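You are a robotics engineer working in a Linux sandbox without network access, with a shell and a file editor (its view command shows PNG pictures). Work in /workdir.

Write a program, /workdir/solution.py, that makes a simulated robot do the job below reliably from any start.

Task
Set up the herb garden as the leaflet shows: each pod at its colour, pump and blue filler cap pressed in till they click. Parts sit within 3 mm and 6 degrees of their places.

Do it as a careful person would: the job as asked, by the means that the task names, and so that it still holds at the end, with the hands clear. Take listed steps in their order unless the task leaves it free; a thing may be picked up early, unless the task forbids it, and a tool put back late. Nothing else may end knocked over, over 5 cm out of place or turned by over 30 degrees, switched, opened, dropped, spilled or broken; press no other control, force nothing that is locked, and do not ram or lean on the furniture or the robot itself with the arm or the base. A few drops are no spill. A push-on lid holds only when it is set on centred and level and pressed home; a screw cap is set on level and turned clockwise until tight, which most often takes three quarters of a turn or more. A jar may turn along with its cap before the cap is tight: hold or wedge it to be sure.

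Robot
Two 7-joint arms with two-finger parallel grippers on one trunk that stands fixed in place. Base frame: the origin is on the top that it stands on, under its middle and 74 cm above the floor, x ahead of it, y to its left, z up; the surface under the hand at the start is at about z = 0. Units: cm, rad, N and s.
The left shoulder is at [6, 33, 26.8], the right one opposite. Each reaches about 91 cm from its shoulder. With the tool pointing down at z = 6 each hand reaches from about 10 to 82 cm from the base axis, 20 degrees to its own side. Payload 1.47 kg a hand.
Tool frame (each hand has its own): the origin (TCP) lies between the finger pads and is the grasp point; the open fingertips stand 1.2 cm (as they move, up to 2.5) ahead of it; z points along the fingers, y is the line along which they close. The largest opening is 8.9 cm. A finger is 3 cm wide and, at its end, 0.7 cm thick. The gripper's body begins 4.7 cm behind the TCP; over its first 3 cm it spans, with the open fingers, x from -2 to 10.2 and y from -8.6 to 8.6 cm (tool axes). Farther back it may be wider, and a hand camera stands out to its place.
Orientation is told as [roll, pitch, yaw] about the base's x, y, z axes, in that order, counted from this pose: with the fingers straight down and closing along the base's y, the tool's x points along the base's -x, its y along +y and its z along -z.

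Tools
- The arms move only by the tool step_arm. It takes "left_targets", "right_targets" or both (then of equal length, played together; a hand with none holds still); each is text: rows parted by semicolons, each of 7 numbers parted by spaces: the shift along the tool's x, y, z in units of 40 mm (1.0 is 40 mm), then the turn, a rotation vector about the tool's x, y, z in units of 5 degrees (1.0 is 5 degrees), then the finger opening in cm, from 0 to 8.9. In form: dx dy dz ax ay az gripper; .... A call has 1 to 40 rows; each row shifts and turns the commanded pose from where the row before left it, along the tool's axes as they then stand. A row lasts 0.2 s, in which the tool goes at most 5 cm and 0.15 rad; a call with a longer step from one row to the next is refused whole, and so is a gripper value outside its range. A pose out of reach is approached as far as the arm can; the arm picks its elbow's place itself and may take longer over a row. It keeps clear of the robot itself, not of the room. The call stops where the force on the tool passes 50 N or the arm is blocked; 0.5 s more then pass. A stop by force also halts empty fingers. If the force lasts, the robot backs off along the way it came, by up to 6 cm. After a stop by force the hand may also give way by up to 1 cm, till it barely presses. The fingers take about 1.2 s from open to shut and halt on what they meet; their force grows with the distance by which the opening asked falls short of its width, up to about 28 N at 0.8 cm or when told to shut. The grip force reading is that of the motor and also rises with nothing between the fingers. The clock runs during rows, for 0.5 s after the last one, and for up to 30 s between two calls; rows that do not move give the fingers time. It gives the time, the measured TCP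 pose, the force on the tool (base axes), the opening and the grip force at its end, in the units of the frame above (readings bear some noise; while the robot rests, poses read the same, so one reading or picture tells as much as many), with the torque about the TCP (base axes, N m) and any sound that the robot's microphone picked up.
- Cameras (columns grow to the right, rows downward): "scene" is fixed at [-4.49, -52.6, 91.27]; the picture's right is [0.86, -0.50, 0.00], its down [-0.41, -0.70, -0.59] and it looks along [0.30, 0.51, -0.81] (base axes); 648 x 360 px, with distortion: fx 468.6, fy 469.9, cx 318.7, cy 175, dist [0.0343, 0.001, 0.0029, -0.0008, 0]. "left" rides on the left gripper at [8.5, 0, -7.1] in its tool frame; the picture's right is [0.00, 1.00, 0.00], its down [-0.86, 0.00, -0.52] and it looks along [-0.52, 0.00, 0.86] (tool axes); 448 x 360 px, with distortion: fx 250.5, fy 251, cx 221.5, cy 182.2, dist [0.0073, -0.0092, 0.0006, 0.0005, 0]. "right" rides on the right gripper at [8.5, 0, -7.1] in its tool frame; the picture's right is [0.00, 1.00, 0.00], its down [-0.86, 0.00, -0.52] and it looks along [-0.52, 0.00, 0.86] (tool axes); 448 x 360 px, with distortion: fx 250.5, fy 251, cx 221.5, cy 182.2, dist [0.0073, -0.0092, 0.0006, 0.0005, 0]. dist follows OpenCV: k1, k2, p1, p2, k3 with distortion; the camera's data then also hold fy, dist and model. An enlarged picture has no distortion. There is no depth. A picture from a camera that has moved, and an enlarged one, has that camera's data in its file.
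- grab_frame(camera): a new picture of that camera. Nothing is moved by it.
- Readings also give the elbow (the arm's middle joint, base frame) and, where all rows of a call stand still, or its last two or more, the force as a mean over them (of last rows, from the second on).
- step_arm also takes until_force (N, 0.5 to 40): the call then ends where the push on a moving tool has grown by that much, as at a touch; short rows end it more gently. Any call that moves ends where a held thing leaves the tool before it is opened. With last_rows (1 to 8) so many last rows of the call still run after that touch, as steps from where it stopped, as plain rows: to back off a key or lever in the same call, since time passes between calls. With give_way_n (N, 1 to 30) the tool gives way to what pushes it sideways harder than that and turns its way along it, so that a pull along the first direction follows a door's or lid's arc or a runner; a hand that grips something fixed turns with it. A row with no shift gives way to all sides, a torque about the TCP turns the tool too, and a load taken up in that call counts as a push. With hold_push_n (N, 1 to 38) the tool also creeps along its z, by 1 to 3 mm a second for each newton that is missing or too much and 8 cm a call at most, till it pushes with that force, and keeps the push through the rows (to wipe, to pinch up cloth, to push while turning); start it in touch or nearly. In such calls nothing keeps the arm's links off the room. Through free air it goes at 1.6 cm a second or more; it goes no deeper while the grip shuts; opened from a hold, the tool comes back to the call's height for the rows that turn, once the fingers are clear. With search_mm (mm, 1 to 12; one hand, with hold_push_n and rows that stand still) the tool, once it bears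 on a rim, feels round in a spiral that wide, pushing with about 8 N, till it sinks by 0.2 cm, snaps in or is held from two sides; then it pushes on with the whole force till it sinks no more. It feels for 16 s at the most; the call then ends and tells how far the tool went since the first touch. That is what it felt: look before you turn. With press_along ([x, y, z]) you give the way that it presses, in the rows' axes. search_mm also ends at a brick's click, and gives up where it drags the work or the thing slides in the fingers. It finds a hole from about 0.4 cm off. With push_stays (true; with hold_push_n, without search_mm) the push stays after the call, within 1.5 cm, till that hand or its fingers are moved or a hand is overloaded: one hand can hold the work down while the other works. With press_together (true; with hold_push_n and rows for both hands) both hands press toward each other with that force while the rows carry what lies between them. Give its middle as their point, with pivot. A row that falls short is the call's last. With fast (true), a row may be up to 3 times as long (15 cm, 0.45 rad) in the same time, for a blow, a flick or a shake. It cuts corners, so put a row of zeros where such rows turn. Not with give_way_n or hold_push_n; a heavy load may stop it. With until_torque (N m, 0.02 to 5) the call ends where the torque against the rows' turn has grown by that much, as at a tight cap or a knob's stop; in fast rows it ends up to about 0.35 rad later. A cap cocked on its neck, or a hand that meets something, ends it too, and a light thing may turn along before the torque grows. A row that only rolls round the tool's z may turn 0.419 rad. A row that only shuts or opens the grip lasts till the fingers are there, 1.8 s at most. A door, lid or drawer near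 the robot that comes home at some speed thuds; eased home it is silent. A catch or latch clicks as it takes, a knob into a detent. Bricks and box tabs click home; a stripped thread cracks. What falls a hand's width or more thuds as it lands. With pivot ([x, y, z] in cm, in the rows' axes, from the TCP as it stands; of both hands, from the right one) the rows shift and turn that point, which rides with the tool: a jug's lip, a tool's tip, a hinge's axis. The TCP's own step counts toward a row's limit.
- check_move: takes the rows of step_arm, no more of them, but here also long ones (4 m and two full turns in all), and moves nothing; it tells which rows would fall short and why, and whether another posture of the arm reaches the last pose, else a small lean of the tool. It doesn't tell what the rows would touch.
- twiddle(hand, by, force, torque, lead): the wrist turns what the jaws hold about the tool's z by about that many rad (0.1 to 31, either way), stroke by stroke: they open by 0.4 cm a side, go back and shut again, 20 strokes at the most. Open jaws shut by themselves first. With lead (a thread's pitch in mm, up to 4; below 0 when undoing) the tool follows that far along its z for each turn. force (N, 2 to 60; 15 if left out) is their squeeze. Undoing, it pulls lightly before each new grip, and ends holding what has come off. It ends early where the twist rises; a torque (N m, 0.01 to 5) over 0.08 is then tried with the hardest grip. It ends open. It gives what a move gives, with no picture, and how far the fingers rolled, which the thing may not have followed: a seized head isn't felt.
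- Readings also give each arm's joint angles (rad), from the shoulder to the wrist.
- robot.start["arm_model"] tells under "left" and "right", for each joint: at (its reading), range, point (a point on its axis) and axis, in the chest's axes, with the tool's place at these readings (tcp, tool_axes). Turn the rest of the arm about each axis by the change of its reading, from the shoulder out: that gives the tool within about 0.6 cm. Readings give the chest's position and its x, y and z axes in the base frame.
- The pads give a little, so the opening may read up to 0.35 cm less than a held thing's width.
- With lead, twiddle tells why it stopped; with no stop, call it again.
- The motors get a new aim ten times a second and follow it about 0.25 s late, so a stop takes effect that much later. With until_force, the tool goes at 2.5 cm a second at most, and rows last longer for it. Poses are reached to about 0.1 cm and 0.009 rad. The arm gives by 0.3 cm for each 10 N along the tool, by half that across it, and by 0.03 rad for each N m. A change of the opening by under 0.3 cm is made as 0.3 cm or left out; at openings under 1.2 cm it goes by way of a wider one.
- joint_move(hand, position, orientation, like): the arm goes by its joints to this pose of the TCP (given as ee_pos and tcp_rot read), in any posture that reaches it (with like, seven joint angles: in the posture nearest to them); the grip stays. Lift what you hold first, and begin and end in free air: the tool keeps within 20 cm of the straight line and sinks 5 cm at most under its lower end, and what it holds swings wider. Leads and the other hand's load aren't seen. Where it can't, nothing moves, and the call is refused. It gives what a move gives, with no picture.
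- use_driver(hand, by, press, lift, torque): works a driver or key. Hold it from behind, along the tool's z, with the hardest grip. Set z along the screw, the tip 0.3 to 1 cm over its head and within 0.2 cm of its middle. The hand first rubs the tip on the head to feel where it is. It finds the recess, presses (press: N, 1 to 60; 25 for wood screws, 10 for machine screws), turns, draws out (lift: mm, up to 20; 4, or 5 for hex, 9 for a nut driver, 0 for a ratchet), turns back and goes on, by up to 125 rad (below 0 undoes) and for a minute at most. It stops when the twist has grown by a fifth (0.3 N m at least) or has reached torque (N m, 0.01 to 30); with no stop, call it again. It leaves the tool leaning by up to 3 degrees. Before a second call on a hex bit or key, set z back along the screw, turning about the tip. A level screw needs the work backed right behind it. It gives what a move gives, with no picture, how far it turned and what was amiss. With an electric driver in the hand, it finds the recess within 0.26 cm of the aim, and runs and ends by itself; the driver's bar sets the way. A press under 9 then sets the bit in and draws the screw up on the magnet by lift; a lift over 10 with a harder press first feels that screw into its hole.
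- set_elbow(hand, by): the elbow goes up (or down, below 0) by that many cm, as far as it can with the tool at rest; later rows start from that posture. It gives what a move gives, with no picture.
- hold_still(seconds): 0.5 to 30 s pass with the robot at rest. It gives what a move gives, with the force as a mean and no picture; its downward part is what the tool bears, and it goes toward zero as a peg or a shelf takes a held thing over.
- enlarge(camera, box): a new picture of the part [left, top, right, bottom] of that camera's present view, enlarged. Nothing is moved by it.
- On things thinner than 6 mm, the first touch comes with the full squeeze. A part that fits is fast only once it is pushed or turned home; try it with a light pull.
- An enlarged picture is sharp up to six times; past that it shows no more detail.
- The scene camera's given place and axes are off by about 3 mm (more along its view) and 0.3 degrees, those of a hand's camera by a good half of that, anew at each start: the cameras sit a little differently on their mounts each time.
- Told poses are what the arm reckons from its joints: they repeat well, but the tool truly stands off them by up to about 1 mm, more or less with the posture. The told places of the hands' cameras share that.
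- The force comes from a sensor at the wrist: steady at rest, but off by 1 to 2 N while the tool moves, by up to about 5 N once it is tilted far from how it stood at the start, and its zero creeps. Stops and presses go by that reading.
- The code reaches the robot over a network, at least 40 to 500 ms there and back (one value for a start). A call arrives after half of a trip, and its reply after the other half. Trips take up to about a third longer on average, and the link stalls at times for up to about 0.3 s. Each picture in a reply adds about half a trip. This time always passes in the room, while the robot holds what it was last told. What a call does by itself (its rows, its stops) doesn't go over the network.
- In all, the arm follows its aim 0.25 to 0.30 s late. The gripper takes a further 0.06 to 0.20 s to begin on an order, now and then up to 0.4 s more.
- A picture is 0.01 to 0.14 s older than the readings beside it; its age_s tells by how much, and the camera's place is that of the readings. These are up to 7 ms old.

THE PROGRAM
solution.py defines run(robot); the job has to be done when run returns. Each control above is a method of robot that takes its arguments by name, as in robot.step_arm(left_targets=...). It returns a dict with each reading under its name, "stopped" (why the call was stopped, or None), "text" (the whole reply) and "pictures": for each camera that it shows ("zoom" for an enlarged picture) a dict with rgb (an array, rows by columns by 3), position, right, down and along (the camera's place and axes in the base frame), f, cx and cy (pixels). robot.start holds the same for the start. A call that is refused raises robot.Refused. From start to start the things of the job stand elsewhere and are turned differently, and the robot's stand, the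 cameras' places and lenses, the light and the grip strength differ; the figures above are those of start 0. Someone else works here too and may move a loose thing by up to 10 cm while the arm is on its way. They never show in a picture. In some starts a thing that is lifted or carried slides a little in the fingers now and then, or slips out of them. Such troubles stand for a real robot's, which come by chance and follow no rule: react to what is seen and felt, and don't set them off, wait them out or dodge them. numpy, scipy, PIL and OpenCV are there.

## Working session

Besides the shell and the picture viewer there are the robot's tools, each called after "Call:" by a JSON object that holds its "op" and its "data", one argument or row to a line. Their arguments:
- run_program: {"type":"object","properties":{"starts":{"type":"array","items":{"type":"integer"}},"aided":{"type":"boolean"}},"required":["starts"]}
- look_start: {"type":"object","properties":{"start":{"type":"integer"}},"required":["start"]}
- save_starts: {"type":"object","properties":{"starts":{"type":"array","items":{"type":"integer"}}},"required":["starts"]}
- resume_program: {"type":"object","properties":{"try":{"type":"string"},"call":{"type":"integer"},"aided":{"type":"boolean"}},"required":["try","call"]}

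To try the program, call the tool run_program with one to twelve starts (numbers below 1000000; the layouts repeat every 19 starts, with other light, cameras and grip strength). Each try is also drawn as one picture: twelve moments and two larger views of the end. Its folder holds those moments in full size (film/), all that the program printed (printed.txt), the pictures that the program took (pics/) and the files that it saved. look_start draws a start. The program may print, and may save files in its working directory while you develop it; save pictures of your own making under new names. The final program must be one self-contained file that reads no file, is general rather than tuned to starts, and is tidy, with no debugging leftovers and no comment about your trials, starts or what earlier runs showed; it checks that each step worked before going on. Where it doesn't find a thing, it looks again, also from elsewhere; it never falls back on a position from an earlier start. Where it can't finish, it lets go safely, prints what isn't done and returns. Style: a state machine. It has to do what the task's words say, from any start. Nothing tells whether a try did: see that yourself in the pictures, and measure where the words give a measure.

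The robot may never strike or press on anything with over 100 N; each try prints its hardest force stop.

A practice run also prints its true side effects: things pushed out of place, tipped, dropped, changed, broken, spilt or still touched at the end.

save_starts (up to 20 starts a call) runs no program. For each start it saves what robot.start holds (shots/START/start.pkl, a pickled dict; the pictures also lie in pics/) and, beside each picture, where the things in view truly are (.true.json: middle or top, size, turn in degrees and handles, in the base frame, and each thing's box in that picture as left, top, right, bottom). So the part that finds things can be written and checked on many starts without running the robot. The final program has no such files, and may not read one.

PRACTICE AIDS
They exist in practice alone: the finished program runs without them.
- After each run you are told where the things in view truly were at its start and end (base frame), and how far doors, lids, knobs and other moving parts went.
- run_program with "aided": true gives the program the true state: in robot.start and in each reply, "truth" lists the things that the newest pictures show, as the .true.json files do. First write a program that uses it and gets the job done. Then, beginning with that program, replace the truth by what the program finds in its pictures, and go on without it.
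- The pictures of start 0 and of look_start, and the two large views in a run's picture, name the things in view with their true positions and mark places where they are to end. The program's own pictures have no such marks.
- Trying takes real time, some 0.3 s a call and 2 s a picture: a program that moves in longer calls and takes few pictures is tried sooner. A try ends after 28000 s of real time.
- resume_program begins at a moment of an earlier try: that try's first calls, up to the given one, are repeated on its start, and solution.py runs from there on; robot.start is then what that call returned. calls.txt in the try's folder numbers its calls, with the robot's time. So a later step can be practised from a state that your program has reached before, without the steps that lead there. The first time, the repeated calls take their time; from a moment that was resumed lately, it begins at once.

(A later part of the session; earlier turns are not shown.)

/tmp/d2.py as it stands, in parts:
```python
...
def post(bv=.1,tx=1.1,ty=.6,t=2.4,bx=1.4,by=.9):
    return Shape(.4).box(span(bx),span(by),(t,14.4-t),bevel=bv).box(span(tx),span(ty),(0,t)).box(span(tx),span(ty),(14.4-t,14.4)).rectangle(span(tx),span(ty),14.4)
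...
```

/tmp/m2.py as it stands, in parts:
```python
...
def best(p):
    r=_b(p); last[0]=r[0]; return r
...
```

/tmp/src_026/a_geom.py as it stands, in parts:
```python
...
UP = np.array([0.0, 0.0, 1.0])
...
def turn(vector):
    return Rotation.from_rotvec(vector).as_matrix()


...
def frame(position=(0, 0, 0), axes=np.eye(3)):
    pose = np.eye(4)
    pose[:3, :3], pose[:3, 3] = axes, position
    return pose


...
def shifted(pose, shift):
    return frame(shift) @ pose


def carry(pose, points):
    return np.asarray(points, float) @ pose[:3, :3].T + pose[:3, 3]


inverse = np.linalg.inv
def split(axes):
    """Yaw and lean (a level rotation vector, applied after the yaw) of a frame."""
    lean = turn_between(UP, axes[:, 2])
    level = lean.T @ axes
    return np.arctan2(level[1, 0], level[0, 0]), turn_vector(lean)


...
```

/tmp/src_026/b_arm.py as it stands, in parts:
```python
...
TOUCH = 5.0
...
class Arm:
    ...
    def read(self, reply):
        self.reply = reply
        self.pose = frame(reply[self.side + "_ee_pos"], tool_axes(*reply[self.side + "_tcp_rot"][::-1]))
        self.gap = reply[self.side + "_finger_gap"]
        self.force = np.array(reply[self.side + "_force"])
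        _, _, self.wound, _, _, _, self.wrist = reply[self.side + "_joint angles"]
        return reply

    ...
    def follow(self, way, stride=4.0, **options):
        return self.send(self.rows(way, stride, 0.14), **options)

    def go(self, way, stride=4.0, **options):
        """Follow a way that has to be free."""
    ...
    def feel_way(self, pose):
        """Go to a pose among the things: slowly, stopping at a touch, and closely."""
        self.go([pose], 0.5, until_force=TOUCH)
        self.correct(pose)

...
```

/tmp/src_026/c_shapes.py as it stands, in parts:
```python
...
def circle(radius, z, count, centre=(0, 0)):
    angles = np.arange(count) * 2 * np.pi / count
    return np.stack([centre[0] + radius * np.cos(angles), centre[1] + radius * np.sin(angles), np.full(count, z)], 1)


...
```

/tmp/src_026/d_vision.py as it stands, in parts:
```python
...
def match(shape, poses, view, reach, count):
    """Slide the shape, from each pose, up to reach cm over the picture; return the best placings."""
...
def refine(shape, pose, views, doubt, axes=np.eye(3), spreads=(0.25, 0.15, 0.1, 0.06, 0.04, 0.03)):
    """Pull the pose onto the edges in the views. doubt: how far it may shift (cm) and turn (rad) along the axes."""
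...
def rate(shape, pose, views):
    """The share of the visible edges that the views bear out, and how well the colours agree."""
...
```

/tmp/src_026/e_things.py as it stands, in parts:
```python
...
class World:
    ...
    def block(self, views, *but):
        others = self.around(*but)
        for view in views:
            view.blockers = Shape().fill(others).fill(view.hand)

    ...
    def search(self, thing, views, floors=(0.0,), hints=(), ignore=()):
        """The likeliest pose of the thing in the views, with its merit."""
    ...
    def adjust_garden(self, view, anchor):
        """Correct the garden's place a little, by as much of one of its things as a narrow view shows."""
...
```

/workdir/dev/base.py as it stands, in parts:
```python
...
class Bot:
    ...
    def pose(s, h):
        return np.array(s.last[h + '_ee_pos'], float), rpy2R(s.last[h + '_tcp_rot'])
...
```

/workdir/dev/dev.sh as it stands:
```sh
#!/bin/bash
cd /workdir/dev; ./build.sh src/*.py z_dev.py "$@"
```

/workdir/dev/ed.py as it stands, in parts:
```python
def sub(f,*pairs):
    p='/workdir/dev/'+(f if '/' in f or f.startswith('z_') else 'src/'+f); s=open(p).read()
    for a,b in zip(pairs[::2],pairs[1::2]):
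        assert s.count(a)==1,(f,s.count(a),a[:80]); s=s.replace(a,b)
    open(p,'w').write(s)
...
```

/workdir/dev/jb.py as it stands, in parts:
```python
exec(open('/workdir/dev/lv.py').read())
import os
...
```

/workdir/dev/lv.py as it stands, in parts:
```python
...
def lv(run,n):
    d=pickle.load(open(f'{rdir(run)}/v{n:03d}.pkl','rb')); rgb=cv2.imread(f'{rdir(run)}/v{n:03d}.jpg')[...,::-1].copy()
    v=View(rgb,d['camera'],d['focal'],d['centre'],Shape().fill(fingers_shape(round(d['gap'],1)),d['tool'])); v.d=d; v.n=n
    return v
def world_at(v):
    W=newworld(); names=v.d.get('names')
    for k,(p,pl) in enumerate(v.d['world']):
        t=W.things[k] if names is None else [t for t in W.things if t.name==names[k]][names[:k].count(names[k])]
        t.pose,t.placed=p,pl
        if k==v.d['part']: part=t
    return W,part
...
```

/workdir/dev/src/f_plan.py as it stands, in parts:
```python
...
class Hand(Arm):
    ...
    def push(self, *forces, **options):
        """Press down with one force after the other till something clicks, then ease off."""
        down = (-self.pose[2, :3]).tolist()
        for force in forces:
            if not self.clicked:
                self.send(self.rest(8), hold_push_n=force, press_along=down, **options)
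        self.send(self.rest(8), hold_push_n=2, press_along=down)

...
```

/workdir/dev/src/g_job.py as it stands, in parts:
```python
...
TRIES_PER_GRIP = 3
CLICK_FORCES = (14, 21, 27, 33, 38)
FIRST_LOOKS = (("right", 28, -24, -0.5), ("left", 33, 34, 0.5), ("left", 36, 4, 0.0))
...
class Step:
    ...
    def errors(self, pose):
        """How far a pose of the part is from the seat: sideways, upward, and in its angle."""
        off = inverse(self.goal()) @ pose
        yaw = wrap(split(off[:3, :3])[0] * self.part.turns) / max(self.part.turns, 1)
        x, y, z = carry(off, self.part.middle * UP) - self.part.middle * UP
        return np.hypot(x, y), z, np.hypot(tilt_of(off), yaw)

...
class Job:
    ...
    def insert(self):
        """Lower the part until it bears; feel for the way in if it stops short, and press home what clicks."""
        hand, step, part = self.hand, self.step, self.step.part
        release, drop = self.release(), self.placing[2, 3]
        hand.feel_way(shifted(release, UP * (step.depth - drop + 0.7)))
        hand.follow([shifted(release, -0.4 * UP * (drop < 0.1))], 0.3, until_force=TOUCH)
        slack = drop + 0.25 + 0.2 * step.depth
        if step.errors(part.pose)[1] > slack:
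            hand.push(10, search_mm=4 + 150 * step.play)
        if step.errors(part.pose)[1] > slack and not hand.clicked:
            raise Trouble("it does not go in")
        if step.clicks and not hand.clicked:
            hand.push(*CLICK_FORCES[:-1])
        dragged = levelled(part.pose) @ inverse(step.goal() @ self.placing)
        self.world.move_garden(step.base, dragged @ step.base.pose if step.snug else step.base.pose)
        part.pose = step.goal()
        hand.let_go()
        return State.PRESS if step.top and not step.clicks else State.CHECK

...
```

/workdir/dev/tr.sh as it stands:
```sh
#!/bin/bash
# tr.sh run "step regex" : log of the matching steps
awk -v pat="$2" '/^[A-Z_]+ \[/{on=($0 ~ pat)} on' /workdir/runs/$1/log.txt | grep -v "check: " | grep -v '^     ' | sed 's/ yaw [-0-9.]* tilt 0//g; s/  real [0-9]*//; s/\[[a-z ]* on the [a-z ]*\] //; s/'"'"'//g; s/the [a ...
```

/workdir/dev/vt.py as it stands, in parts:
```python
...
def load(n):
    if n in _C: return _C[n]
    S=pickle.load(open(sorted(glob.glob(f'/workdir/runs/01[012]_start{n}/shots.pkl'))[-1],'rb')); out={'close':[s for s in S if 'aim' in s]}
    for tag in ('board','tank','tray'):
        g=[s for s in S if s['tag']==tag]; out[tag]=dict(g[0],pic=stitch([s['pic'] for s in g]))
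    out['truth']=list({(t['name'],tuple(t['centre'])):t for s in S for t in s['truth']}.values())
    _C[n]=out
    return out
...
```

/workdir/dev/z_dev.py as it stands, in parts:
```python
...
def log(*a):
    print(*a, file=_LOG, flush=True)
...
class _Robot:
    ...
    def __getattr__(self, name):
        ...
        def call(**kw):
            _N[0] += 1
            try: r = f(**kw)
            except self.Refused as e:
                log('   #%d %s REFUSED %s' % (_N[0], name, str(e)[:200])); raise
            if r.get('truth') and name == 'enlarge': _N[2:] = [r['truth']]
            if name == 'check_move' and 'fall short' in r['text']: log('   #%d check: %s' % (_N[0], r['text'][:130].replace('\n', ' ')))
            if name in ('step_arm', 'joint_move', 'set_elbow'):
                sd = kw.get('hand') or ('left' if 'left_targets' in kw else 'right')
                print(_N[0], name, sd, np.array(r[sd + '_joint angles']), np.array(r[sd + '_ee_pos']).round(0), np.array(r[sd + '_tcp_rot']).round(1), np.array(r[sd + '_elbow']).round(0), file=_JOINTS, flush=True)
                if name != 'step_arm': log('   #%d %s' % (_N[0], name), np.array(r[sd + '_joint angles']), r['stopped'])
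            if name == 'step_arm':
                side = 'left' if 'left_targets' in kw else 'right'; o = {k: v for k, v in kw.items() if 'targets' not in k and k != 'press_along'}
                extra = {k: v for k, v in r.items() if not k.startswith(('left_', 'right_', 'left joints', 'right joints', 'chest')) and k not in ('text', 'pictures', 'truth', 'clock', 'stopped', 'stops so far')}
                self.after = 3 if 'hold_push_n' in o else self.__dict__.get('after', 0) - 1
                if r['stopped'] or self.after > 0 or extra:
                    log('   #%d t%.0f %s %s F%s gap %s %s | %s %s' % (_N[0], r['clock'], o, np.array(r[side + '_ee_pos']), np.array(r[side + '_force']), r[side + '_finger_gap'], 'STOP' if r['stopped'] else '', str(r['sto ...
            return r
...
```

View /tmp/a.png

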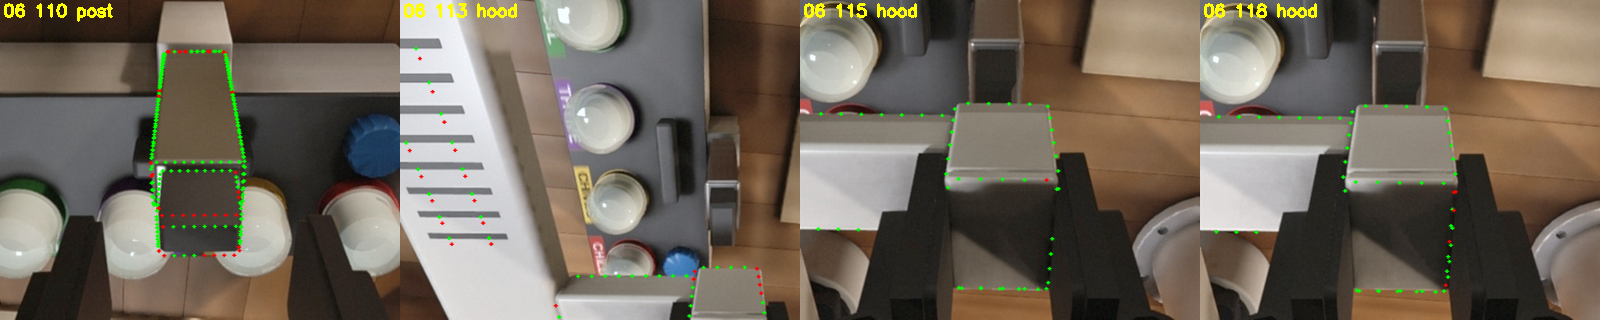

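```bash
cd /workdir/dev; ./tr.sh 027_start106 "deck on" | sed -n '/^AIM/,$p'; cat > /tmp/q4.py <<'EOF'
exec(open('/workdir/dev/lv.py').read())
import re,copy
def lean(W,v):
    p=W.post; W.block([v],p); sh=copy.copy(p.shape); sh.skin=np.array([[0,0,1.2]])
    fits=[]
    for s in (0*UP,*circle(0.02,0,4)):
        q=refine(sh,p.pose@frame([0,0,1.2],turn(s))@frame([0,0,-1.2]),[v],(0.03,0.03,0.002,0.02,0.02,0.02),spreads=(0.15,0.1,0.06,0.04,0.03))
        fits.append((rate(sh,q,[v])[0],q))
    return best(fits)
for r in sorted(glob.glob('/workdir/runs/02[2-7]*')):
    run=r.split('/')[-1]; T=open(r+'/log.txt').read()
    if '[hood on' not in T: continue
    T=T[T.index('[hood on'):]
    for blk in T.split('\nAIM ')[1:]:
        a=int(re.search(r'follow v(\d+)',blk).group(1)); b=int(re.search(r'adjust v(\d+) post',blk).group(1))
        out=[]
        W,_=world_at(lv(run,a+1)); N=W.post.pose; top=[0,0,14.4]
        for n in (a,a+1,b):
            v=lv(run,n); W,_=world_at(v); s,q=lean(W,v); out.append('%.2f %s'%(s,carry(inverse(N)@q,top)[:2]))
        W.adjust_garden(v,W.post)
        print(run[9:],'FAIL' if 'go in' in blk else 'ok  ',*out,'| used',carry(inverse(N)@W.post.pose,top)[:2],'cam x %.0f'%carry(inverse(N),v.eye)[0])
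EOF
OMP_NUM_THREADS=1 python /tmp/q4.py
```

```text
AIM left call 173
 follow v30 tank True merit 0.34 [-0.2 0.23 0. ] [ 0. -0. 0.3]
 in hand v31 True merit 0.80 [ 0.06 0.01 -0.1 ] [-0.1 0.2 -0.1]
 tank [29.7 -7.29 -0. ] y-175.7 t0.0 | part 
ALIGN left call 180
 in hand v32 True merit 0.84 [ 0.01 0.01 -0. ] [0. 0. 0.]
 adjust v32 tank rate 0.79 [ 0.02 -0.01 0. ] [ 0. -0. 0.] 
 tank [29.72 -7.3 -0. ] y-175.7 t0.0 | part 
INSERT left call 184
 #188 t362 {until_force: 5.0} [29.95 -9.77 10.94] F[ 0. 0.1 -0.9] gap 1.19 STOP | touch {}
 #189 t379 {hold_push_n: 10, search_mm: 4.0} [29.27 -9.2 10.31] F[ 3.4 -7.9 7.2] gap 1.19 | {went: [-0.76, 0.56, -0.14]}
 #190 t381 {hold_push_n: 2} [29.18 -8.84 10.28] F[ 2.8 -4.1 0.1] gap 1.19 | 
 let go: errors [ 0.01 -0.23 0.01] F [ 2.8 -4.1 0.1]
 #191 t383 {} [29.18 -8.83 10.27] F[-0.1 0. 0.3] gap 2.86 | 
 #192 t385 {} [29.12 -8.59 17.16] F[-0.1 0.1 -0.2] gap 2.86 | 
CHECK left call 192
 adjust v33 tank rate 0.78 [-0.07 -0.06 0. ] [ 0. -0. -0.] 
 seated v33 merit 0.85 
 seats? [ 0.08 -0.02 0. ]
43 ok   0.62 [-0.09 -0.09] 0.55 [-0.03 -0.08] 0.76 [ 0.11 -0.11] | used [ 0.08 -0.07] cam x 9
44 ok   0.72 [0.07 0.03] 0.59 [0.1  0.03] 0.73 [ 0.17 -0.01] | used [ 0.01 -0.01] cam x -9
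46 FAIL 0.61 [0.06 0.1 ] 0.58 [0.02 0.01] 0.70 [0.12 0.01] | used [-0.04  0.  ] cam x -8
46 ok   0.65 [0.08 0.01] 0.57 [0.02 0.03] 0.73 [0.07 0.  ] | used [0.07 0.03] cam x -8
49 ok   0.65 [-0.08 -0.07] 0.52 [-0.09 -0.14] 0.78 [ 0.1  -0.17] | used [ 0.07 -0.13] cam x -9
48 ok   0.67 [-0.05 -0.03] 0.66 [-0.08 -0.02] 0.71 [-0.04 -0.1 ] | used [-0.04 -0.06] cam x -9
51 ok   0.69 [ 0.08 -0.01] 0.64 [-0.15 -0.02] 0.83 [-0.16  0.02] | used [-0.14  0.01] cam x 9
52 ok   0.68 [ 0.17 -0.02] 0.57 [ 0.19 -0.01] 0.72 [ 0.2  -0.04] | used [ 0.18 -0.02] cam x -8
53 ok   0.67 [0.13 0.04] 0.62 [0.12 0.05] 0.62 [ 0.09 -0.04] | used [ 0.08 -0.03] cam x -9
50 ok   0.68 [0.12 0.01] 0.54 [0.19 0.02] 0.73 [-0.06 -0.04] | used [-0.05 -0.04] cam x 9
54 ok   0.61 [0.17 0.  ] 0.55 [-0.06 -0.01] 0.74 [0.13 0.02] | used [ 0.   -0.01] cam x -8
55 FAIL 0.69 [-0.04 -0.03] 0.68 [ 0.01 -0.01] 0.76 [ 0.03 -0.01] | used [ 0.05 -0.01] cam x 9
55 ok   0.67 [-0.01 -0.03] 0.65 [ 0.01 -0.04] 0.76 [ 0.12 -0.05] | used [ 0.06 -0.04] cam x 9
56 ok   0.69 [-0.03  0.08] 0.60 [-0.28  0.06] 0.79 [0.01 0.1 ] | used [0.   0.06] cam x -8
100 ok   0.66 [ 0.27 -0.05] 0.54 [ 0.1  -0.02] 0.75 [ 0.11 -0.03] | used [ 0.09 -0.04] cam x 9
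101 ok   0.64 [-0.04  0.05] 0.57 [-0.08  0.04] 0.77 [-0.09 -0.04] | used [-0.07  0.  ] cam x -8
102 ok   0.70 [0.19 0.03] 0.63 [0.23 0.03] 0.83 [0.17 0.02] | used [0.15 0.01] cam x -8
103 ok   0.71 [-0.2  0. ] 0.61 [-0.12  0.01] 0.77 [-0.12 -0.01] | used [-0.11  0.  ] cam x -9
104 ok   0.66 [-0.06 -0.03] 0.61 [-0.07 -0.01] 0.70 [-0.07 -0.1 ] | used [-0.08 -0.04] cam x 8
105 ok   0.63 [0.09 0.04] 0.55 [-0.    0.09] 0.75 [0.04 0.11] | used [0.05 0.07] cam x -8
106 FAIL 0.66 [ 0.11 -0.03] 0.52 [-0.04  0.02] 0.70 [ 0.01 -0.06] | used [ 0.   -0.04] cam x -8
106 ok   0.63 [ 0.13 -0.05] 0.51 [0.09 0.  ] 0.68 [0.06 0.02] | used [0.05 0.04] cam x -8
107 ok   0.65 [ 0.02 -0.07] 0.61 [ 0.02 -0.05] 0.75 [ 0.02 -0.08] | used [ 0.02 -0.07] cam x 8
```

```bash
cd /workdir/dev; cat > /tmp/q5.py <<'EOF'
import re,glob,collections,sys,numpy as np
np.set_printoptions(precision=2,suppress=True,linewidth=200)
st=collections.defaultdict(list)
for r in sorted(glob.glob('/workdir/runs/'+sys.argv[1])):
    T=open(r+'/log.txt').read()
    for blk in re.split(r'\n(?=[A-Z_]+ \[)',T):
        if not blk.startswith('INSERT'): continue
        part=re.match(r'INSERT \[(.*) on the',blk).group(1).split()[-1]
        z=[float(x.split()[-1]) for x in re.findall(r"\} \[([-\d. ]+)\] F",blk)]
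        lg=re.search(r'let go: errors \[([-\d. ]+)\]',blk); s='search_mm' in blk
        st[part].append([s,float(lg.group(1).split()[1]) if lg else np.nan])
        if s or blk.count('until_force')>1: print(r[-12:],part,np.array(z[:8]),re.findall(r"touch': (\[[-\d., ]+\])",blk),lg.group(1) if lg else 'FAIL')
for k,a in st.items(): a=np.array(a); print(k,len(a),a[:,0].sum(),np.nanpercentile(a[:,1],[0,50,100]))
EOF
python /tmp/q5.py "02[2-7]*"
```

```text
/022_start43 pump [ 6.15  5.39  5.39  5.36  5.23  5.23  5.13 12.18] ['[-0.31, 0.13, -0.74]']  0.02 -0.02  0.01
/022_start44 pump [ 5.84  5.37  5.37  5.2   5.2   5.1  12.1 ] ['[-0.2, 0.28, 0.04]'] 0.05 0.01 0.02
/022_start44 cap [11.19 10.81 10.81 10.77 10.63 10.65 10.64 17.38] ['[0.04, -0.38, -0.4]'] 0.02 0.1  0.02
/022_start46 hood [23.2  23.22 23.25] ['[0.31, -0.45, 0.02]'] FAIL
/022_start49 pump [ 5.84  5.1   5.1   5.06  4.97  4.97  4.95 11.91] ['[-0.11, 0.33, -0.75]'] 0.03 0.03 0.01
/022_start49 deck [11.17 10.47 10.47 10.46 17.36] ['[-0.78, -0.55, -0.13]']  0.02 -0.13  0.01
/023_start48 pump [ 6.12  5.2   5.2   5.19 12.1 ] ['[-0.16, 0.27, -0.9]']  0.02 -0.03  0.01
/023_start51 pump [ 5.99  5.22  5.22  5.2   5.09  5.09  5.09 12.11] ['[-0.18, 0.13, -0.75]']  0.03 -0.01  0.01
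/023_start51 dome [12.56 11.8  11.79 11.68 18.7 ] ['[-0.18, -0.12, -0.63]'] 0.16 0.01 0.02
/023_start52 deck [10.94 10.38 10.38 10.38 17.25] ['[-0.21, 0.24, -0.14]']  0.01 -0.14  0.01
/023_start52 cap [10.94 10.71 10.71 10.65 10.53 10.52 10.47 17.49] ['[0.17, -0.22, 0.0]']  0.01 -0.05  0.01
/023_start53 pump [ 5.97  5.2   5.2   5.15  5.01  5.01  5.01 11.72] ['[-0.06, 0.33, -0.76]']  0.02 -0.1   0.01
/024_start50 pump [ 5.76  5.24  5.24  5.1   5.1   5.06 12.08] ['[-0.35, -0.14, 0.04]']  0.03 -0.03  0.01
/024_start54 pump [ 6.68  5.32  5.29  5.29  5.17  5.17  5.18 12.25] [] 0.02 0.   0.01
/024_start54 deck [11.91 10.59 10.58 17.58] [] 0.   0.02 0.  
/024_start54 pod [13.66 10.18 10.17 17.23] []  0.05 -0.13  0.  
/024_start54 pod [13.7  10.13  9.92 16.94] []  0.02 -0.22  0.  
/024_start54 pod [13.69 13.7  10.12 10.11 16.96] []  0.06 -0.18  0.  
/024_start54 pod [13.86 13.66 13.79 10.28 10.02 17.  ] []  0.05 -0.1   0.  
/024_start54 cone [15.71 15.67 11.75 11.74 18.8 ] [] 0.08 0.66 0.01
/024_start54 cone [15.59 11.73 11.72 18.74] [] 0.11 0.68 0.01
/024_start54 cone [15.81 11.94 11.94 18.96] [] 0.03 0.76 0.  
/024_start54 cone [15.77 11.91 11.92 18.93] [] 0.1  0.71 0.01
/024_start54 dome [13.97 11.74 11.74 18.49] []  0.15 -0.14  0.  
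/024_start54 dome [13.89 13.76 11.6  11.6  18.58] []  0.06 -0.13  0.  
/024_start54 dome [13.85 11.6  11.59 18.6 ] []  0.05 -0.16  0.  
/024_start54 dome [13.65 13.79 13.77 11.59 11.35 18.09] []  0.09 -0.12  0.  
/024_start54 cap [11.95 11.76 10.78 10.71 10.68 10.58 10.56 10.5 ] [] 0.   0.02 0.  
/024_start54 post [18.97 18.99 18.96 15.91 15.91 22.94] [] 0.01 0.05 0.  
/024_start54 hood [24.17 24.09 24.08 20.84 20.83 27.66] []  0.01 -0.18  0.01
/024_start55 pump [6.01 5.28 5.25 5.23 5.2  5.18 5.01 5.05] ['[-0.36, -0.17, -0.74]']  0.05 -0.12  0.02
/024_start55 hood [23.39 23.45 23.45] ['[-0.05, -0.57, 0.05]'] FAIL
/025_start57 pump [5.99 5.24 5.24 5.22 5.21 5.09 5.05 5.05] ['[-0.13, 0.37, -0.76]']  0.01 -0.09  0.  
/025_start57 deck [10.98 10.45 10.46 10.46 17.47] ['[-0.01, 0.05, -0.37]'] 0.01 0.02 0.01
/025_start58 deck [10.96 10.31 10.33 10.21 17.27] ['[-0.47, 0.13, -0.13]']  0.01 -0.14  0.01
/025_start62 pump [6.05 5.35 5.35 5.26 5.24 5.15 5.15 5.1 ] ['[-0.3, -0.04, -0.68]']  0.03 -0.02  0.01
026_start100 deck [11.18 11.01 11.1 ] ['[-0.27, -0.1, -0.07]'] FAIL
026_start100 deck [11.14 10.93 10.95] ['[-1.1, 0.03, -0.1]'] FAIL
026_start100 deck [11.07 10.71 10.73] ['[-1.06, 0.47, -0.2]'] FAIL
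027_start105 pump [ 6.84  5.5   5.47  5.35  5.35  5.38 12.39] [] 0.   0.04 0.  
027_start105 deck [11.9  11.85 11.93 10.5  10.5  17.46] [] 0.01 0.02 0.01
027_start105 pod [13.8  10.26 10.26 17.23] []  0.14 -0.14  0.  
027_start105 pod [13.63 13.78 13.84 10.23 10.22 17.22] []  0.12 -0.13  0.  
027_start105 pod [13.7  13.81 13.72 10.21 10.2  17.24] []  0.06 -0.15  0.01
027_start105 pod [13.77 13.76 13.72 10.2  10.19 17.25] []  0.09 -0.16  0.  
027_start105 cone [15.65 15.79 11.85 11.84 18.79] [] 0.05 0.73 0.  
027_start105 cone [15.66 15.68 15.68 11.79 11.79 18.78] [] 0.05 0.73 0.  
027_start105 cone [15.76 11.85 11.85 18.91] [] 0.07 0.69 0.  
027_start105 cone [15.61 15.73 11.81 11.8  18.82] [] 0.16 0.72 0.01
027_start105 dome [13.64 13.82 13.68 11.51 11.5  18.22] []  0.07 -0.15  0.  
027_start105 dome [13.59 13.6  11.36 11.35 18.37] []  0.09 -0.14  0.  
027_start105 dome [13.71 11.46 11.45 18.27] []  0.09 -0.16  0.  
027_start105 dome [13.62 11.47 11.47 18.21] []  0.08 -0.15  0.  
027_start105 cap [11.66 10.58 10.28 10.28 10.27 17.32] []  0.01 -0.11  0.01
027_start105 post [18.65 15.64 15.65 22.66] [] 0.03 0.09 0.  
027_start105 hood [24.28 21.04 21.04 28.04] []  0.01 -0.18  0.01
027_start106 pump [5.88 5.1  5.1  5.05 5.04 4.97 4.97 4.83] ['[-0.11, 0.31, -0.76]']  0.03 -0.05  0.01
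027_start106 deck [10.94 10.31 10.28 10.27 17.16] ['[-0.76, 0.56, -0.14]']  0.01 -0.23  0.01
027_start106 hood [23.17 23.23 23.23] ['[0.56, -0.12, 0.05]'] FAIL
pump 23 11.0 [-0.12  0.    0.17]
deck 25 8.0 [-0.23  0.03  0.37]
pod 88 0.0 [-0.25 -0.11  0.35]
cone 87 0.0 [0.56 0.7  1.38]
dome 83 1.0 [-0.22 -0.13  0.5 ]
cap 20 2.0 [-0.11  0.01  0.1 ]
post 20 0.0 [-0.16  0.01  0.3 ]
hood 23 3.0 [-0.29 -0.19 -0.13]
```

```bash
cd /workdir/dev; ./tr.sh 027_start105 "cap on" | head -12 | cut -c1-250; grep -m2 "t7[0-9][0-9] {'until" ../runs/027_start105/log.txt; cat > /tmp/q6.py <<'EOF'
exec(open('/workdir/dev/lv.py').read())
import re
for r in sorted(glob.glob('/workdir/runs/02[2-5]*')):
    run=r.split('/')[-1]; T=open(r+'/log.txt').read(); B=re.split(r'\n(?=[A-Z_]+ \[)',T)
    for blk,nx in zip(B,B[1:]):
        if not blk.startswith('ALIGN [%s'%sys.argv[1]): continue
        n=int(re.search(r'adjust v(\d+)',blk).group(1)); v=lv(run,n); W,p=world_at(v); R=W.tank.pose[:3,:3]
        d=[np.array(x.split(),float)@R for x in re.findall(r'TRUE d\[([-\d. ]+)\]',[l for l in blk.splitlines() if l.startswith('  tank')][0])]
        print(run[9:],n,v.d['side'][0],'search' if 'search_mm' in nx else 'direct','cam',carry(inverse(W.tank.pose),v.eye).round(0),*d)
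EOF
OMP_NUM_THREADS=1 python /tmp/q6.py pump;  OMP_NUM_THREADS=1 python /tmp/q6.py deck
```

```text
INSPECT right call 412
 #414 t666 {} [ 29.02 -30.84 11.87] F[0.1 0.7 0.5] gap 8.88 | {head pan, tilt: [0.106, 1.082]}
 search v84 cap 0.88
 part [ 30.2 -34.31 0.88] y-4.9 t0.0 
APPROACH right call 415
 #417 t675 {} [ 30.2 -34.3 11.31] F[0.5 0.3 0.5] gap 4.37 | {head pan, tilt: [0.106, 1.082]}
 confirm v85 cap True merit 0.64 [ 0.05 -0. -0.3 ] [ 0. -0. -3.3] 
 part [ 30.25 -34.31 0.59] y-4.9 t0.0 
 grip to_seat True pitch 0 lean 0 twist 1.51 open 4.4 [0. 0. 2.06] w 2.8 cost 0.0
PICK right call 418
 #419 t676 {} [ 30.28 -34.34 11.03] F[0.2 0.2 0.3] gap 4.37 | {head pan, tilt: [0.106, 1.082]}
 #420 t680 {until_force: 5.0} [ 30.19 -34.35 3.96] F[-0.1 0.4 0.6] gap 4.37 | {head pan, tilt: [0.106, 1.082]}
   #450 t729 {'until_force': 5.0} [31.28 29.06 11.58] F[-0.8  0.2  0.1] gap 3.4  |  {'head pan, tilt': [0.106, 1.082]}
   #461 t742 {'until_force': 5.0} [29.6   2.87 19.78] F[-0.5  0.2 -0.3] gap 1.8  |  {'head pan, tilt': [0.106, 1.082]}
43 13 l search cam [-0. 10. 15.] [-0.05  0.15 -0.  ]
44 15 l search cam [-0. 11. 15.] [-0.02  0.12 -0.  ]
46 35 l direct cam [ 0. 10. 15.] [-0.04  0.14 -0.  ]
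49 15 l search cam [-0. 10. 14.] [0.02 0.22 0.  ]
48 12 l search cam [-0. 10. 15.] [-0.07  0.14  0.  ]
51 8 l search cam [-0. 10. 15.] [ 0.06  0.16 -0.  ]
52 17 l direct cam [ 0. 10. 15.] [ 0.01  0.16 -0.  ]
53 8 l search cam [-0. 10. 15.] [ 0.05  0.1  -0.  ]
50 12 l search cam [-0. 10. 15.] [-0.01  0.04  0.  ]
54 12 l direct cam [-0. -6. 15.] [ 0.02 -0.05 -0.  ]
55 14 l search cam [-0. 10. 15.] [ 0.05  0.17 -0.  ]
56 12 l direct cam [-0. -7. 15.] [ 0.07 -0.07  0.  ] [ 0.04 -0.14  0.17]
57 8 l search cam [-0. 10. 15.] [ 0.07  0.21 -0.  ]
58 8 l direct cam [ 0. -7. 15.] [ 0.14  0.04 -0.  ]
62 8 l search cam [-0. 10. 15.] [-0.06  0.17 -0.  ]
43 19 l direct cam [ 9.  1. 20.] [ 0.12 -0.07  0.  ] [ 0.11 -0.01  0.07]
44 21 l direct cam [-9.  1. 20.] [-0.22 -0.1  -0.  ] [-0.02 -0.13  0.06]
46 42 l direct cam [-9.  1. 20.] [-0.21 -0.05 -0.  ] [-0.15 -0.01  0.1 ]
49 21 l search cam [ 8.  1. 20.] [ 0.14 -0.02 -0.  ] [ 0.1  -0.03  0.08]
48 18 l direct cam [-9.  1. 20.] [-0.15 -0.04 -0.  ] [-0.11 -0.04  0.1 ]
51 17 l direct cam [ 9.  1. 20.] [ 0.22 -0.07 -0.  ] [0.07 0.03 0.05]
52 24 l search cam [-9.  1. 20.] [-0.13 -0.06  0.  ] [-0.   -0.09  0.04]
53 14 l direct cam [-9.  1. 20.] [-0.16 -0.15  0.  ] [-0.07 -0.04 -0.03]
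50 18 l direct cam [ 9.  1. 20.] [ 0.18 -0.14 -0.  ] [ 0.03 -0.13  0.06]
54 18 l direct cam [-8.  1. 20.] [-0.1  -0.07 -0.  ] [-0.04  0.01  0.08]
55 20 l direct cam [ 8.  1. 20.] [ 0.21 -0.06  0.  ] [ 0.16 -0.03  0.01]
56 18 l direct cam [-8.  1. 20.] [-0.09 -0.09 -0.  ] [-0.04 -0.17  0.17]
57 14 l search cam [-8.  1. 20.] [-0.21 -0.08  0.  ] [-0.1  -0.13 -0.05]
58 14 l search cam [-9.  0. 21.] [-0.12 -0.07  0.  ] [-0.07  0.07  0.08]
```

```bash
cd /workdir/dev; cat > /tmp/q7.py <<'EOF'
exec(open('/workdir/dev/lv.py').read())
import re
st=collections.defaultdict(list)
for r in sorted(glob.glob('/workdir/runs/02[2-4]*')):
    run=r.split('/')[-1]; T=open(r+'/log.txt').read(); B=re.split(r'\n(?=[A-Z_]+ \[)',T); per=[]
    for blk in B:
        m=re.match(r'([A-Z_]+) \[(.*) on the',blk); state,part=m.group(1),m.group(2).split()[-1]
        if state=='AIM': m=re.search(r'follow v(\d+)[\s\S]*?\n  tank .*?TRUE d\[([-\d. ]+)\][^|]*\|',blk)
        elif state in('CHECK','ALIGN'): m=re.search(r'adjust v(\d+).*?TRUE d\[([-\d. ]+)\]',blk)
        elif state=='APPROACH': m=re.search(r'confirm v(\d+) [a-z ]+ True.*?TRUE d\[([-\d. ]+)\]',blk)
        else: continue
        if not m: continue
        d=pickle.load(open('%s/v%03d.pkl'%(r,int(m.group(1))),'rb')); R=d['tool'][:3,:3]; e=np.array(m.group(2).split(),float)
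        if R[2,2]>-.97: continue
        st[state,part].append([*(e@R)[:2],e[2]])
        if state=='CHECK' and part in('pod','cone','dome'): per.append(e@R)
        m=re.search(r'\| part  TRUE d\[([-\d. ]+)\]',blk)
        if m: e=np.array(m.group(1).split(),float); st['HELD',part].append([*(e@R)[:2],e[2]])
    print(run,np.mean(per,0)[:2],re.findall(r'mount (.*)',T)[0])
for k,a in sorted(st.items()): print(k,len(a),np.median(a,0),1.48*np.median(np.abs(a-np.median(a,0)),0))
EOF
OMP_NUM_THREADS=1 python /tmp/q7.py
```

```text
022_start43 [0.09 0.01] [-0.04 -0.03 -0.28] [ 0.04 -0.07  0.  ]
022_start44 [ 0.01 -0.11] [ 0.   -0.14 -0.17] [ 0.07 -0.02  0.05]
022_start46 [ 0.07 -0.05] [ 0.14  0.02 -0.24] [0.02 0.01 0.  ]
022_start49 [ 0.11 -0.02] [ 0.08 -0.14  0.22] [0.05 0.07 0.08]
023_start48 [0.09 0.02] [-0.02 -0.07  0.1 ] [0.02 0.02 0.04]
023_start51 [0.12 0.12] [-0.33 -0.02  0.31] [ 0.07 -0.05 -0.03]
023_start52 [ 0.01 -0.02] [ 0.12  0.01 -0.05] [-0.04  0.04  0.06]
023_start53 [0.11 0.04] [ 0.01  0.03 -0.08] [-0.04 -0.01  0.04]
024_start50 [-0.03  0.03] [ 0.11 -0.04 -0.17] [-0.01  0.01  0.07]
024_start54 [ 0.07 -0.  ] [ 0.22  0.08 -0.21] [-0.07  0.03  0.02]
024_start55 [ 0.08 -0.03] [ 0.04  0.01 -0.1 ] [ 0.02  0.   -0.01]
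024_start56 [ 0.13 -0.03] [-0.05 -0.04  0.28] [ 0.08  0.04 -0.02]
('AIM', 'cap') 11 [ 0.1  -0.01  0.  ] [0.05 0.12 0.  ]
('AIM', 'cone') 46 [ 0.12 -0.01  0.  ] [0.09 0.08 0.  ]
('AIM', 'deck') 12 [ 0.14 -0.07  0.  ] [0.04 0.14 0.  ]
('AIM', 'dome') 26 [0.05 0.03 0.  ] [0.08 0.07 0.  ]
('AIM', 'hood') 14 [ 0.09 -0.02  0.  ] [0.12 0.08 0.  ]
('AIM', 'pod') 48 [ 0.1  -0.01  0.  ] [0.07 0.08 0.  ]
('AIM', 'post') 12 [ 0.09 -0.01  0.  ] [0.13 0.08 0.  ]
('AIM', 'pump') 12 [ 0.11 -0.02  0.  ] [0.05 0.04 0.  ]
('ALIGN', 'cap') 11 [0.13 0.02 0.  ] [0.06 0.11 0.  ]
('ALIGN', 'deck') 12 [ 0.16 -0.04  0.  ] [0.07 0.09 0.  ]
('ALIGN', 'hood') 14 [ 0.09 -0.02  0.  ] [0.06 0.05 0.  ]
('ALIGN', 'post') 12 [ 0.12 -0.02  0.  ] [0.05 0.05 0.  ]
('ALIGN', 'pump') 12 [ 0.14 -0.02  0.  ] [0.04 0.05 0.  ]
('APPROACH', 'cap') 1 [ 0.15  0.06 -0.02] [0. 0. 0.]
('APPROACH', 'cone') 46 [ 0.03 -0.01 -0.1 ] [0.07 0.05 0.09]
('APPROACH', 'deck') 12 [-0.01  0.03 -0.11] [0.08 0.08 0.06]
('APPROACH', 'dome') 28 [ 0.02 -0.05 -0.15] [0.06 0.05 0.08]
('APPROACH', 'hood') 12 [ 0.06  0.06 -0.11] [0.16 0.1  0.08]
('APPROACH', 'pod') 48 [ 0.03 -0.02 -0.12] [0.09 0.05 0.09]
('APPROACH', 'post') 12 [ 0.07  0.   -0.04] [0.05 0.03 0.13]
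('APPROACH', 'pump') 1 [-0.02 -0.1   0.19] [0. 0. 0.]
('CHECK', 'cap') 11 [0.12 0.   0.  ] [0.06 0.14 0.  ]
('CHECK', 'cone') 46 [0.1  0.01 0.  ] [0.09 0.07 0.  ]
('CHECK', 'deck') 12 [ 0.12 -0.    0.  ] [0.06 0.06 0.  ]
('CHECK', 'dome') 29 [ 0.03 -0.    0.  ] [0.08 0.06 0.  ]
('CHECK', 'hood') 12 [ 0.02 -0.02  0.  ] [0.12 0.03 0.  ]
('CHECK', 'pod') 48 [ 0.09 -0.01  0.  ] [0.07 0.07 0.  ]
('CHECK', 'post') 12 [ 0.12 -0.02  0.  ] [0.1  0.08 0.  ]
('CHECK', 'pump') 14 [ 0.13 -0.02  0.  ] [0.06 0.05 0.  ]
('HELD', 'cap') 1 [ 1.44 -0.04  0.  ] [0. 0. 0.]
('HELD', 'cone') 46 [ 1.58  0.04 -0.12] [0.14 0.11 0.07]
('HELD', 'deck') 24 [ 0.8  -0.    0.04] [1.11 6.52 0.08]
('HELD', 'dome') 26 [ 1.57  0.04 -0.11] [0.15 0.1  0.07]
('HELD', 'hood') 28 [ 0.65  0.02 -0.14] [1.05 0.12 0.08]
('HELD', 'pod') 48 [ 1.58 -0.03 -0.07] [0.14 0.14 0.09]
('HELD', 'post') 24 [ 0.87 -0.01  0.03] [1.14 0.09 0.1 ]
('HELD', 'pump') 2 [ 0.98 -0.02  0.14] [1.24 0.03 0.05]
```

```bash
cd /workdir/dev; cat > /tmp/q8.py <<'EOF'
exec(open('/workdir/dev/lv.py').read())
import re
st=collections.defaultdict(list)
for r in sorted(glob.glob('/workdir/runs/'+sys.argv[1])):
    run=r.split('/')[-1]; T=open(r+'/log.txt').read(); B=re.split(r'\n(?=[A-Z_]+ \[)',T)
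    for blk,nx in zip(B,B[1:]):
        if not blk.startswith('ALIGN'): continue
        part=re.match(r'([A-Z_]+) \[(.*) on the',blk).group(2).split()[-1]
        n=int(re.search(r'adjust v(\d+)',blk).group(1)); R=pickle.load(open('%s/v%03d.pkl'%(r,n),'rb'))['tool'][:3,:3]
        d=[np.array(x.split(),float)@R for x in re.findall(r'TRUE d\[([-\d. ]+)\]',[l for l in blk.splitlines() if l.startswith('  tank')][0])]
        if len(d)==2: st['net',part].append((d[0]-d[1])[:2])
        m=re.search(r"touch': (\[[-\d., ]+\])",nx)
        if m and part!='pump': print(run,part,(np.array(eval(m.group(1)))@R)[:2],(d[0]-d[1])[:2] if len(d)==2 else '')
        m=re.search(r"let go.* F \[([-\d. ]+)\]",nx)
        if m and 'search' not in nx: st['F',part].append((np.array(m.group(1).split(),float)@R)[:2])
for k,a in sorted(st.items()): print(k,len(a),np.median(a,0),np.std(a,0))
EOF
OMP_NUM_THREADS=1 python /tmp/q8.py "02[1-7]*"
```

```text
022_start44 cap [-0.49  0.01] 
022_start46 hood [0.05 0.54] [ 0.26 -0.08]
022_start49 deck [ 0.82 -0.48] [ 0.04 -0.01]
023_start52 deck [-0.31 -0.06] [0.12 0.03]
023_start52 cap [-0.07  0.27] 
024_start55 hood [0.51 0.25] [ 0.07 -0.03]
025_start57 deck [-0.02 -0.05] [0.11 0.05]
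025_start58 deck [0.32 0.37] [ 0.05 -0.15]
026_start100 deck [0.13 0.26] 
026_start100 deck [0.12 1.1 ] 
026_start100 deck [-0.32  1.12] 
027_start106 deck [0.72 0.62] 
027_start106 hood [0.54 0.18] 
('F', 'cap') 20 [-0.67  0.12] [1.41 1.36]
('F', 'deck') 20 [-0.29 -0.12] [0.66 0.47]
('F', 'hood') 22 [-0.38 -0.24] [0.6  0.44]
('F', 'post') 22 [-0.14 -0.  ] [0.71 0.43]
('F', 'pump') 14 [-1.97  0.65] [1.15 2.01]
('net', 'deck') 17 [0.05 0.01] [0.05 0.07]
('net', 'hood') 16 [ 0.07 -0.05] [0.08 0.1 ]
('net', 'post') 14 [0.02 0.01] [0.08 0.04]
('net', 'pump') 1 [-0.08 -0.02] [0. 0.]
```

```bash
cd /workdir/dev; cat > /tmp/e.py <<'EOF'
exec(open('/workdir/dev/ed.py').read())
sub('g_job.py','''CLICK_FORCES =''','''OFFERS = ((-0.07, 0), (-0.22, 0), (-0.07, 0.15), (-0.07, -0.15), (0.08, 0))
CLICK_FORCES =''',
'''        """Lower the part until it bears; feel for the way in if it stops short, and press home what clicks."""
        hand, step, part = self.hand, self.step, self.step.part
        release, drop = self.release(), self.placing[2, 3]
        hand.feel_way(shifted(release, UP * (step.depth - drop + 0.7)))
        hand.follow([shifted(release, -0.4 * UP * (drop < 0.1))], 0.3, until_force=TOUCH)
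        slack = drop + 0.25 + 0.2 * step.depth
''','''        """Lower the part until it bears; if that is on the rim, try beside it and feel for the way in. Press home what clicks."""
        hand, step, part, drop = self.hand, self.step, self.step.part, self.placing[2, 3]
        slack = drop + 0.25 + 0.2 * step.depth
        for offset in OFFERS:
            release = shifted(self.release(), hand.pose[:3, :2] @ offset * [1, 1, 0])
            hand.feel_way(shifted(release, UP * (step.depth - drop + 0.7)))
            hand.follow([shifted(release, -0.4 * UP * (drop < 0.1))], 0.3, until_force=TOUCH)
            if hand.clicked or step.errors(part.pose)[1] < max(slack, step.depth - 0.5):
                break
''',
'''        if step.errors(part.pose)[1] > slack:
            hand.push(10''','''        if step.errors(part.pose)[1] > slack:
            hand.push(10''')
sub('z_dev.py',"'right joints', 'chest'))","'right joints', 'chest', 'head'))")
EOF
python /tmp/e.py; ./dev.sh
```

```text
2007 ../solution.py
```

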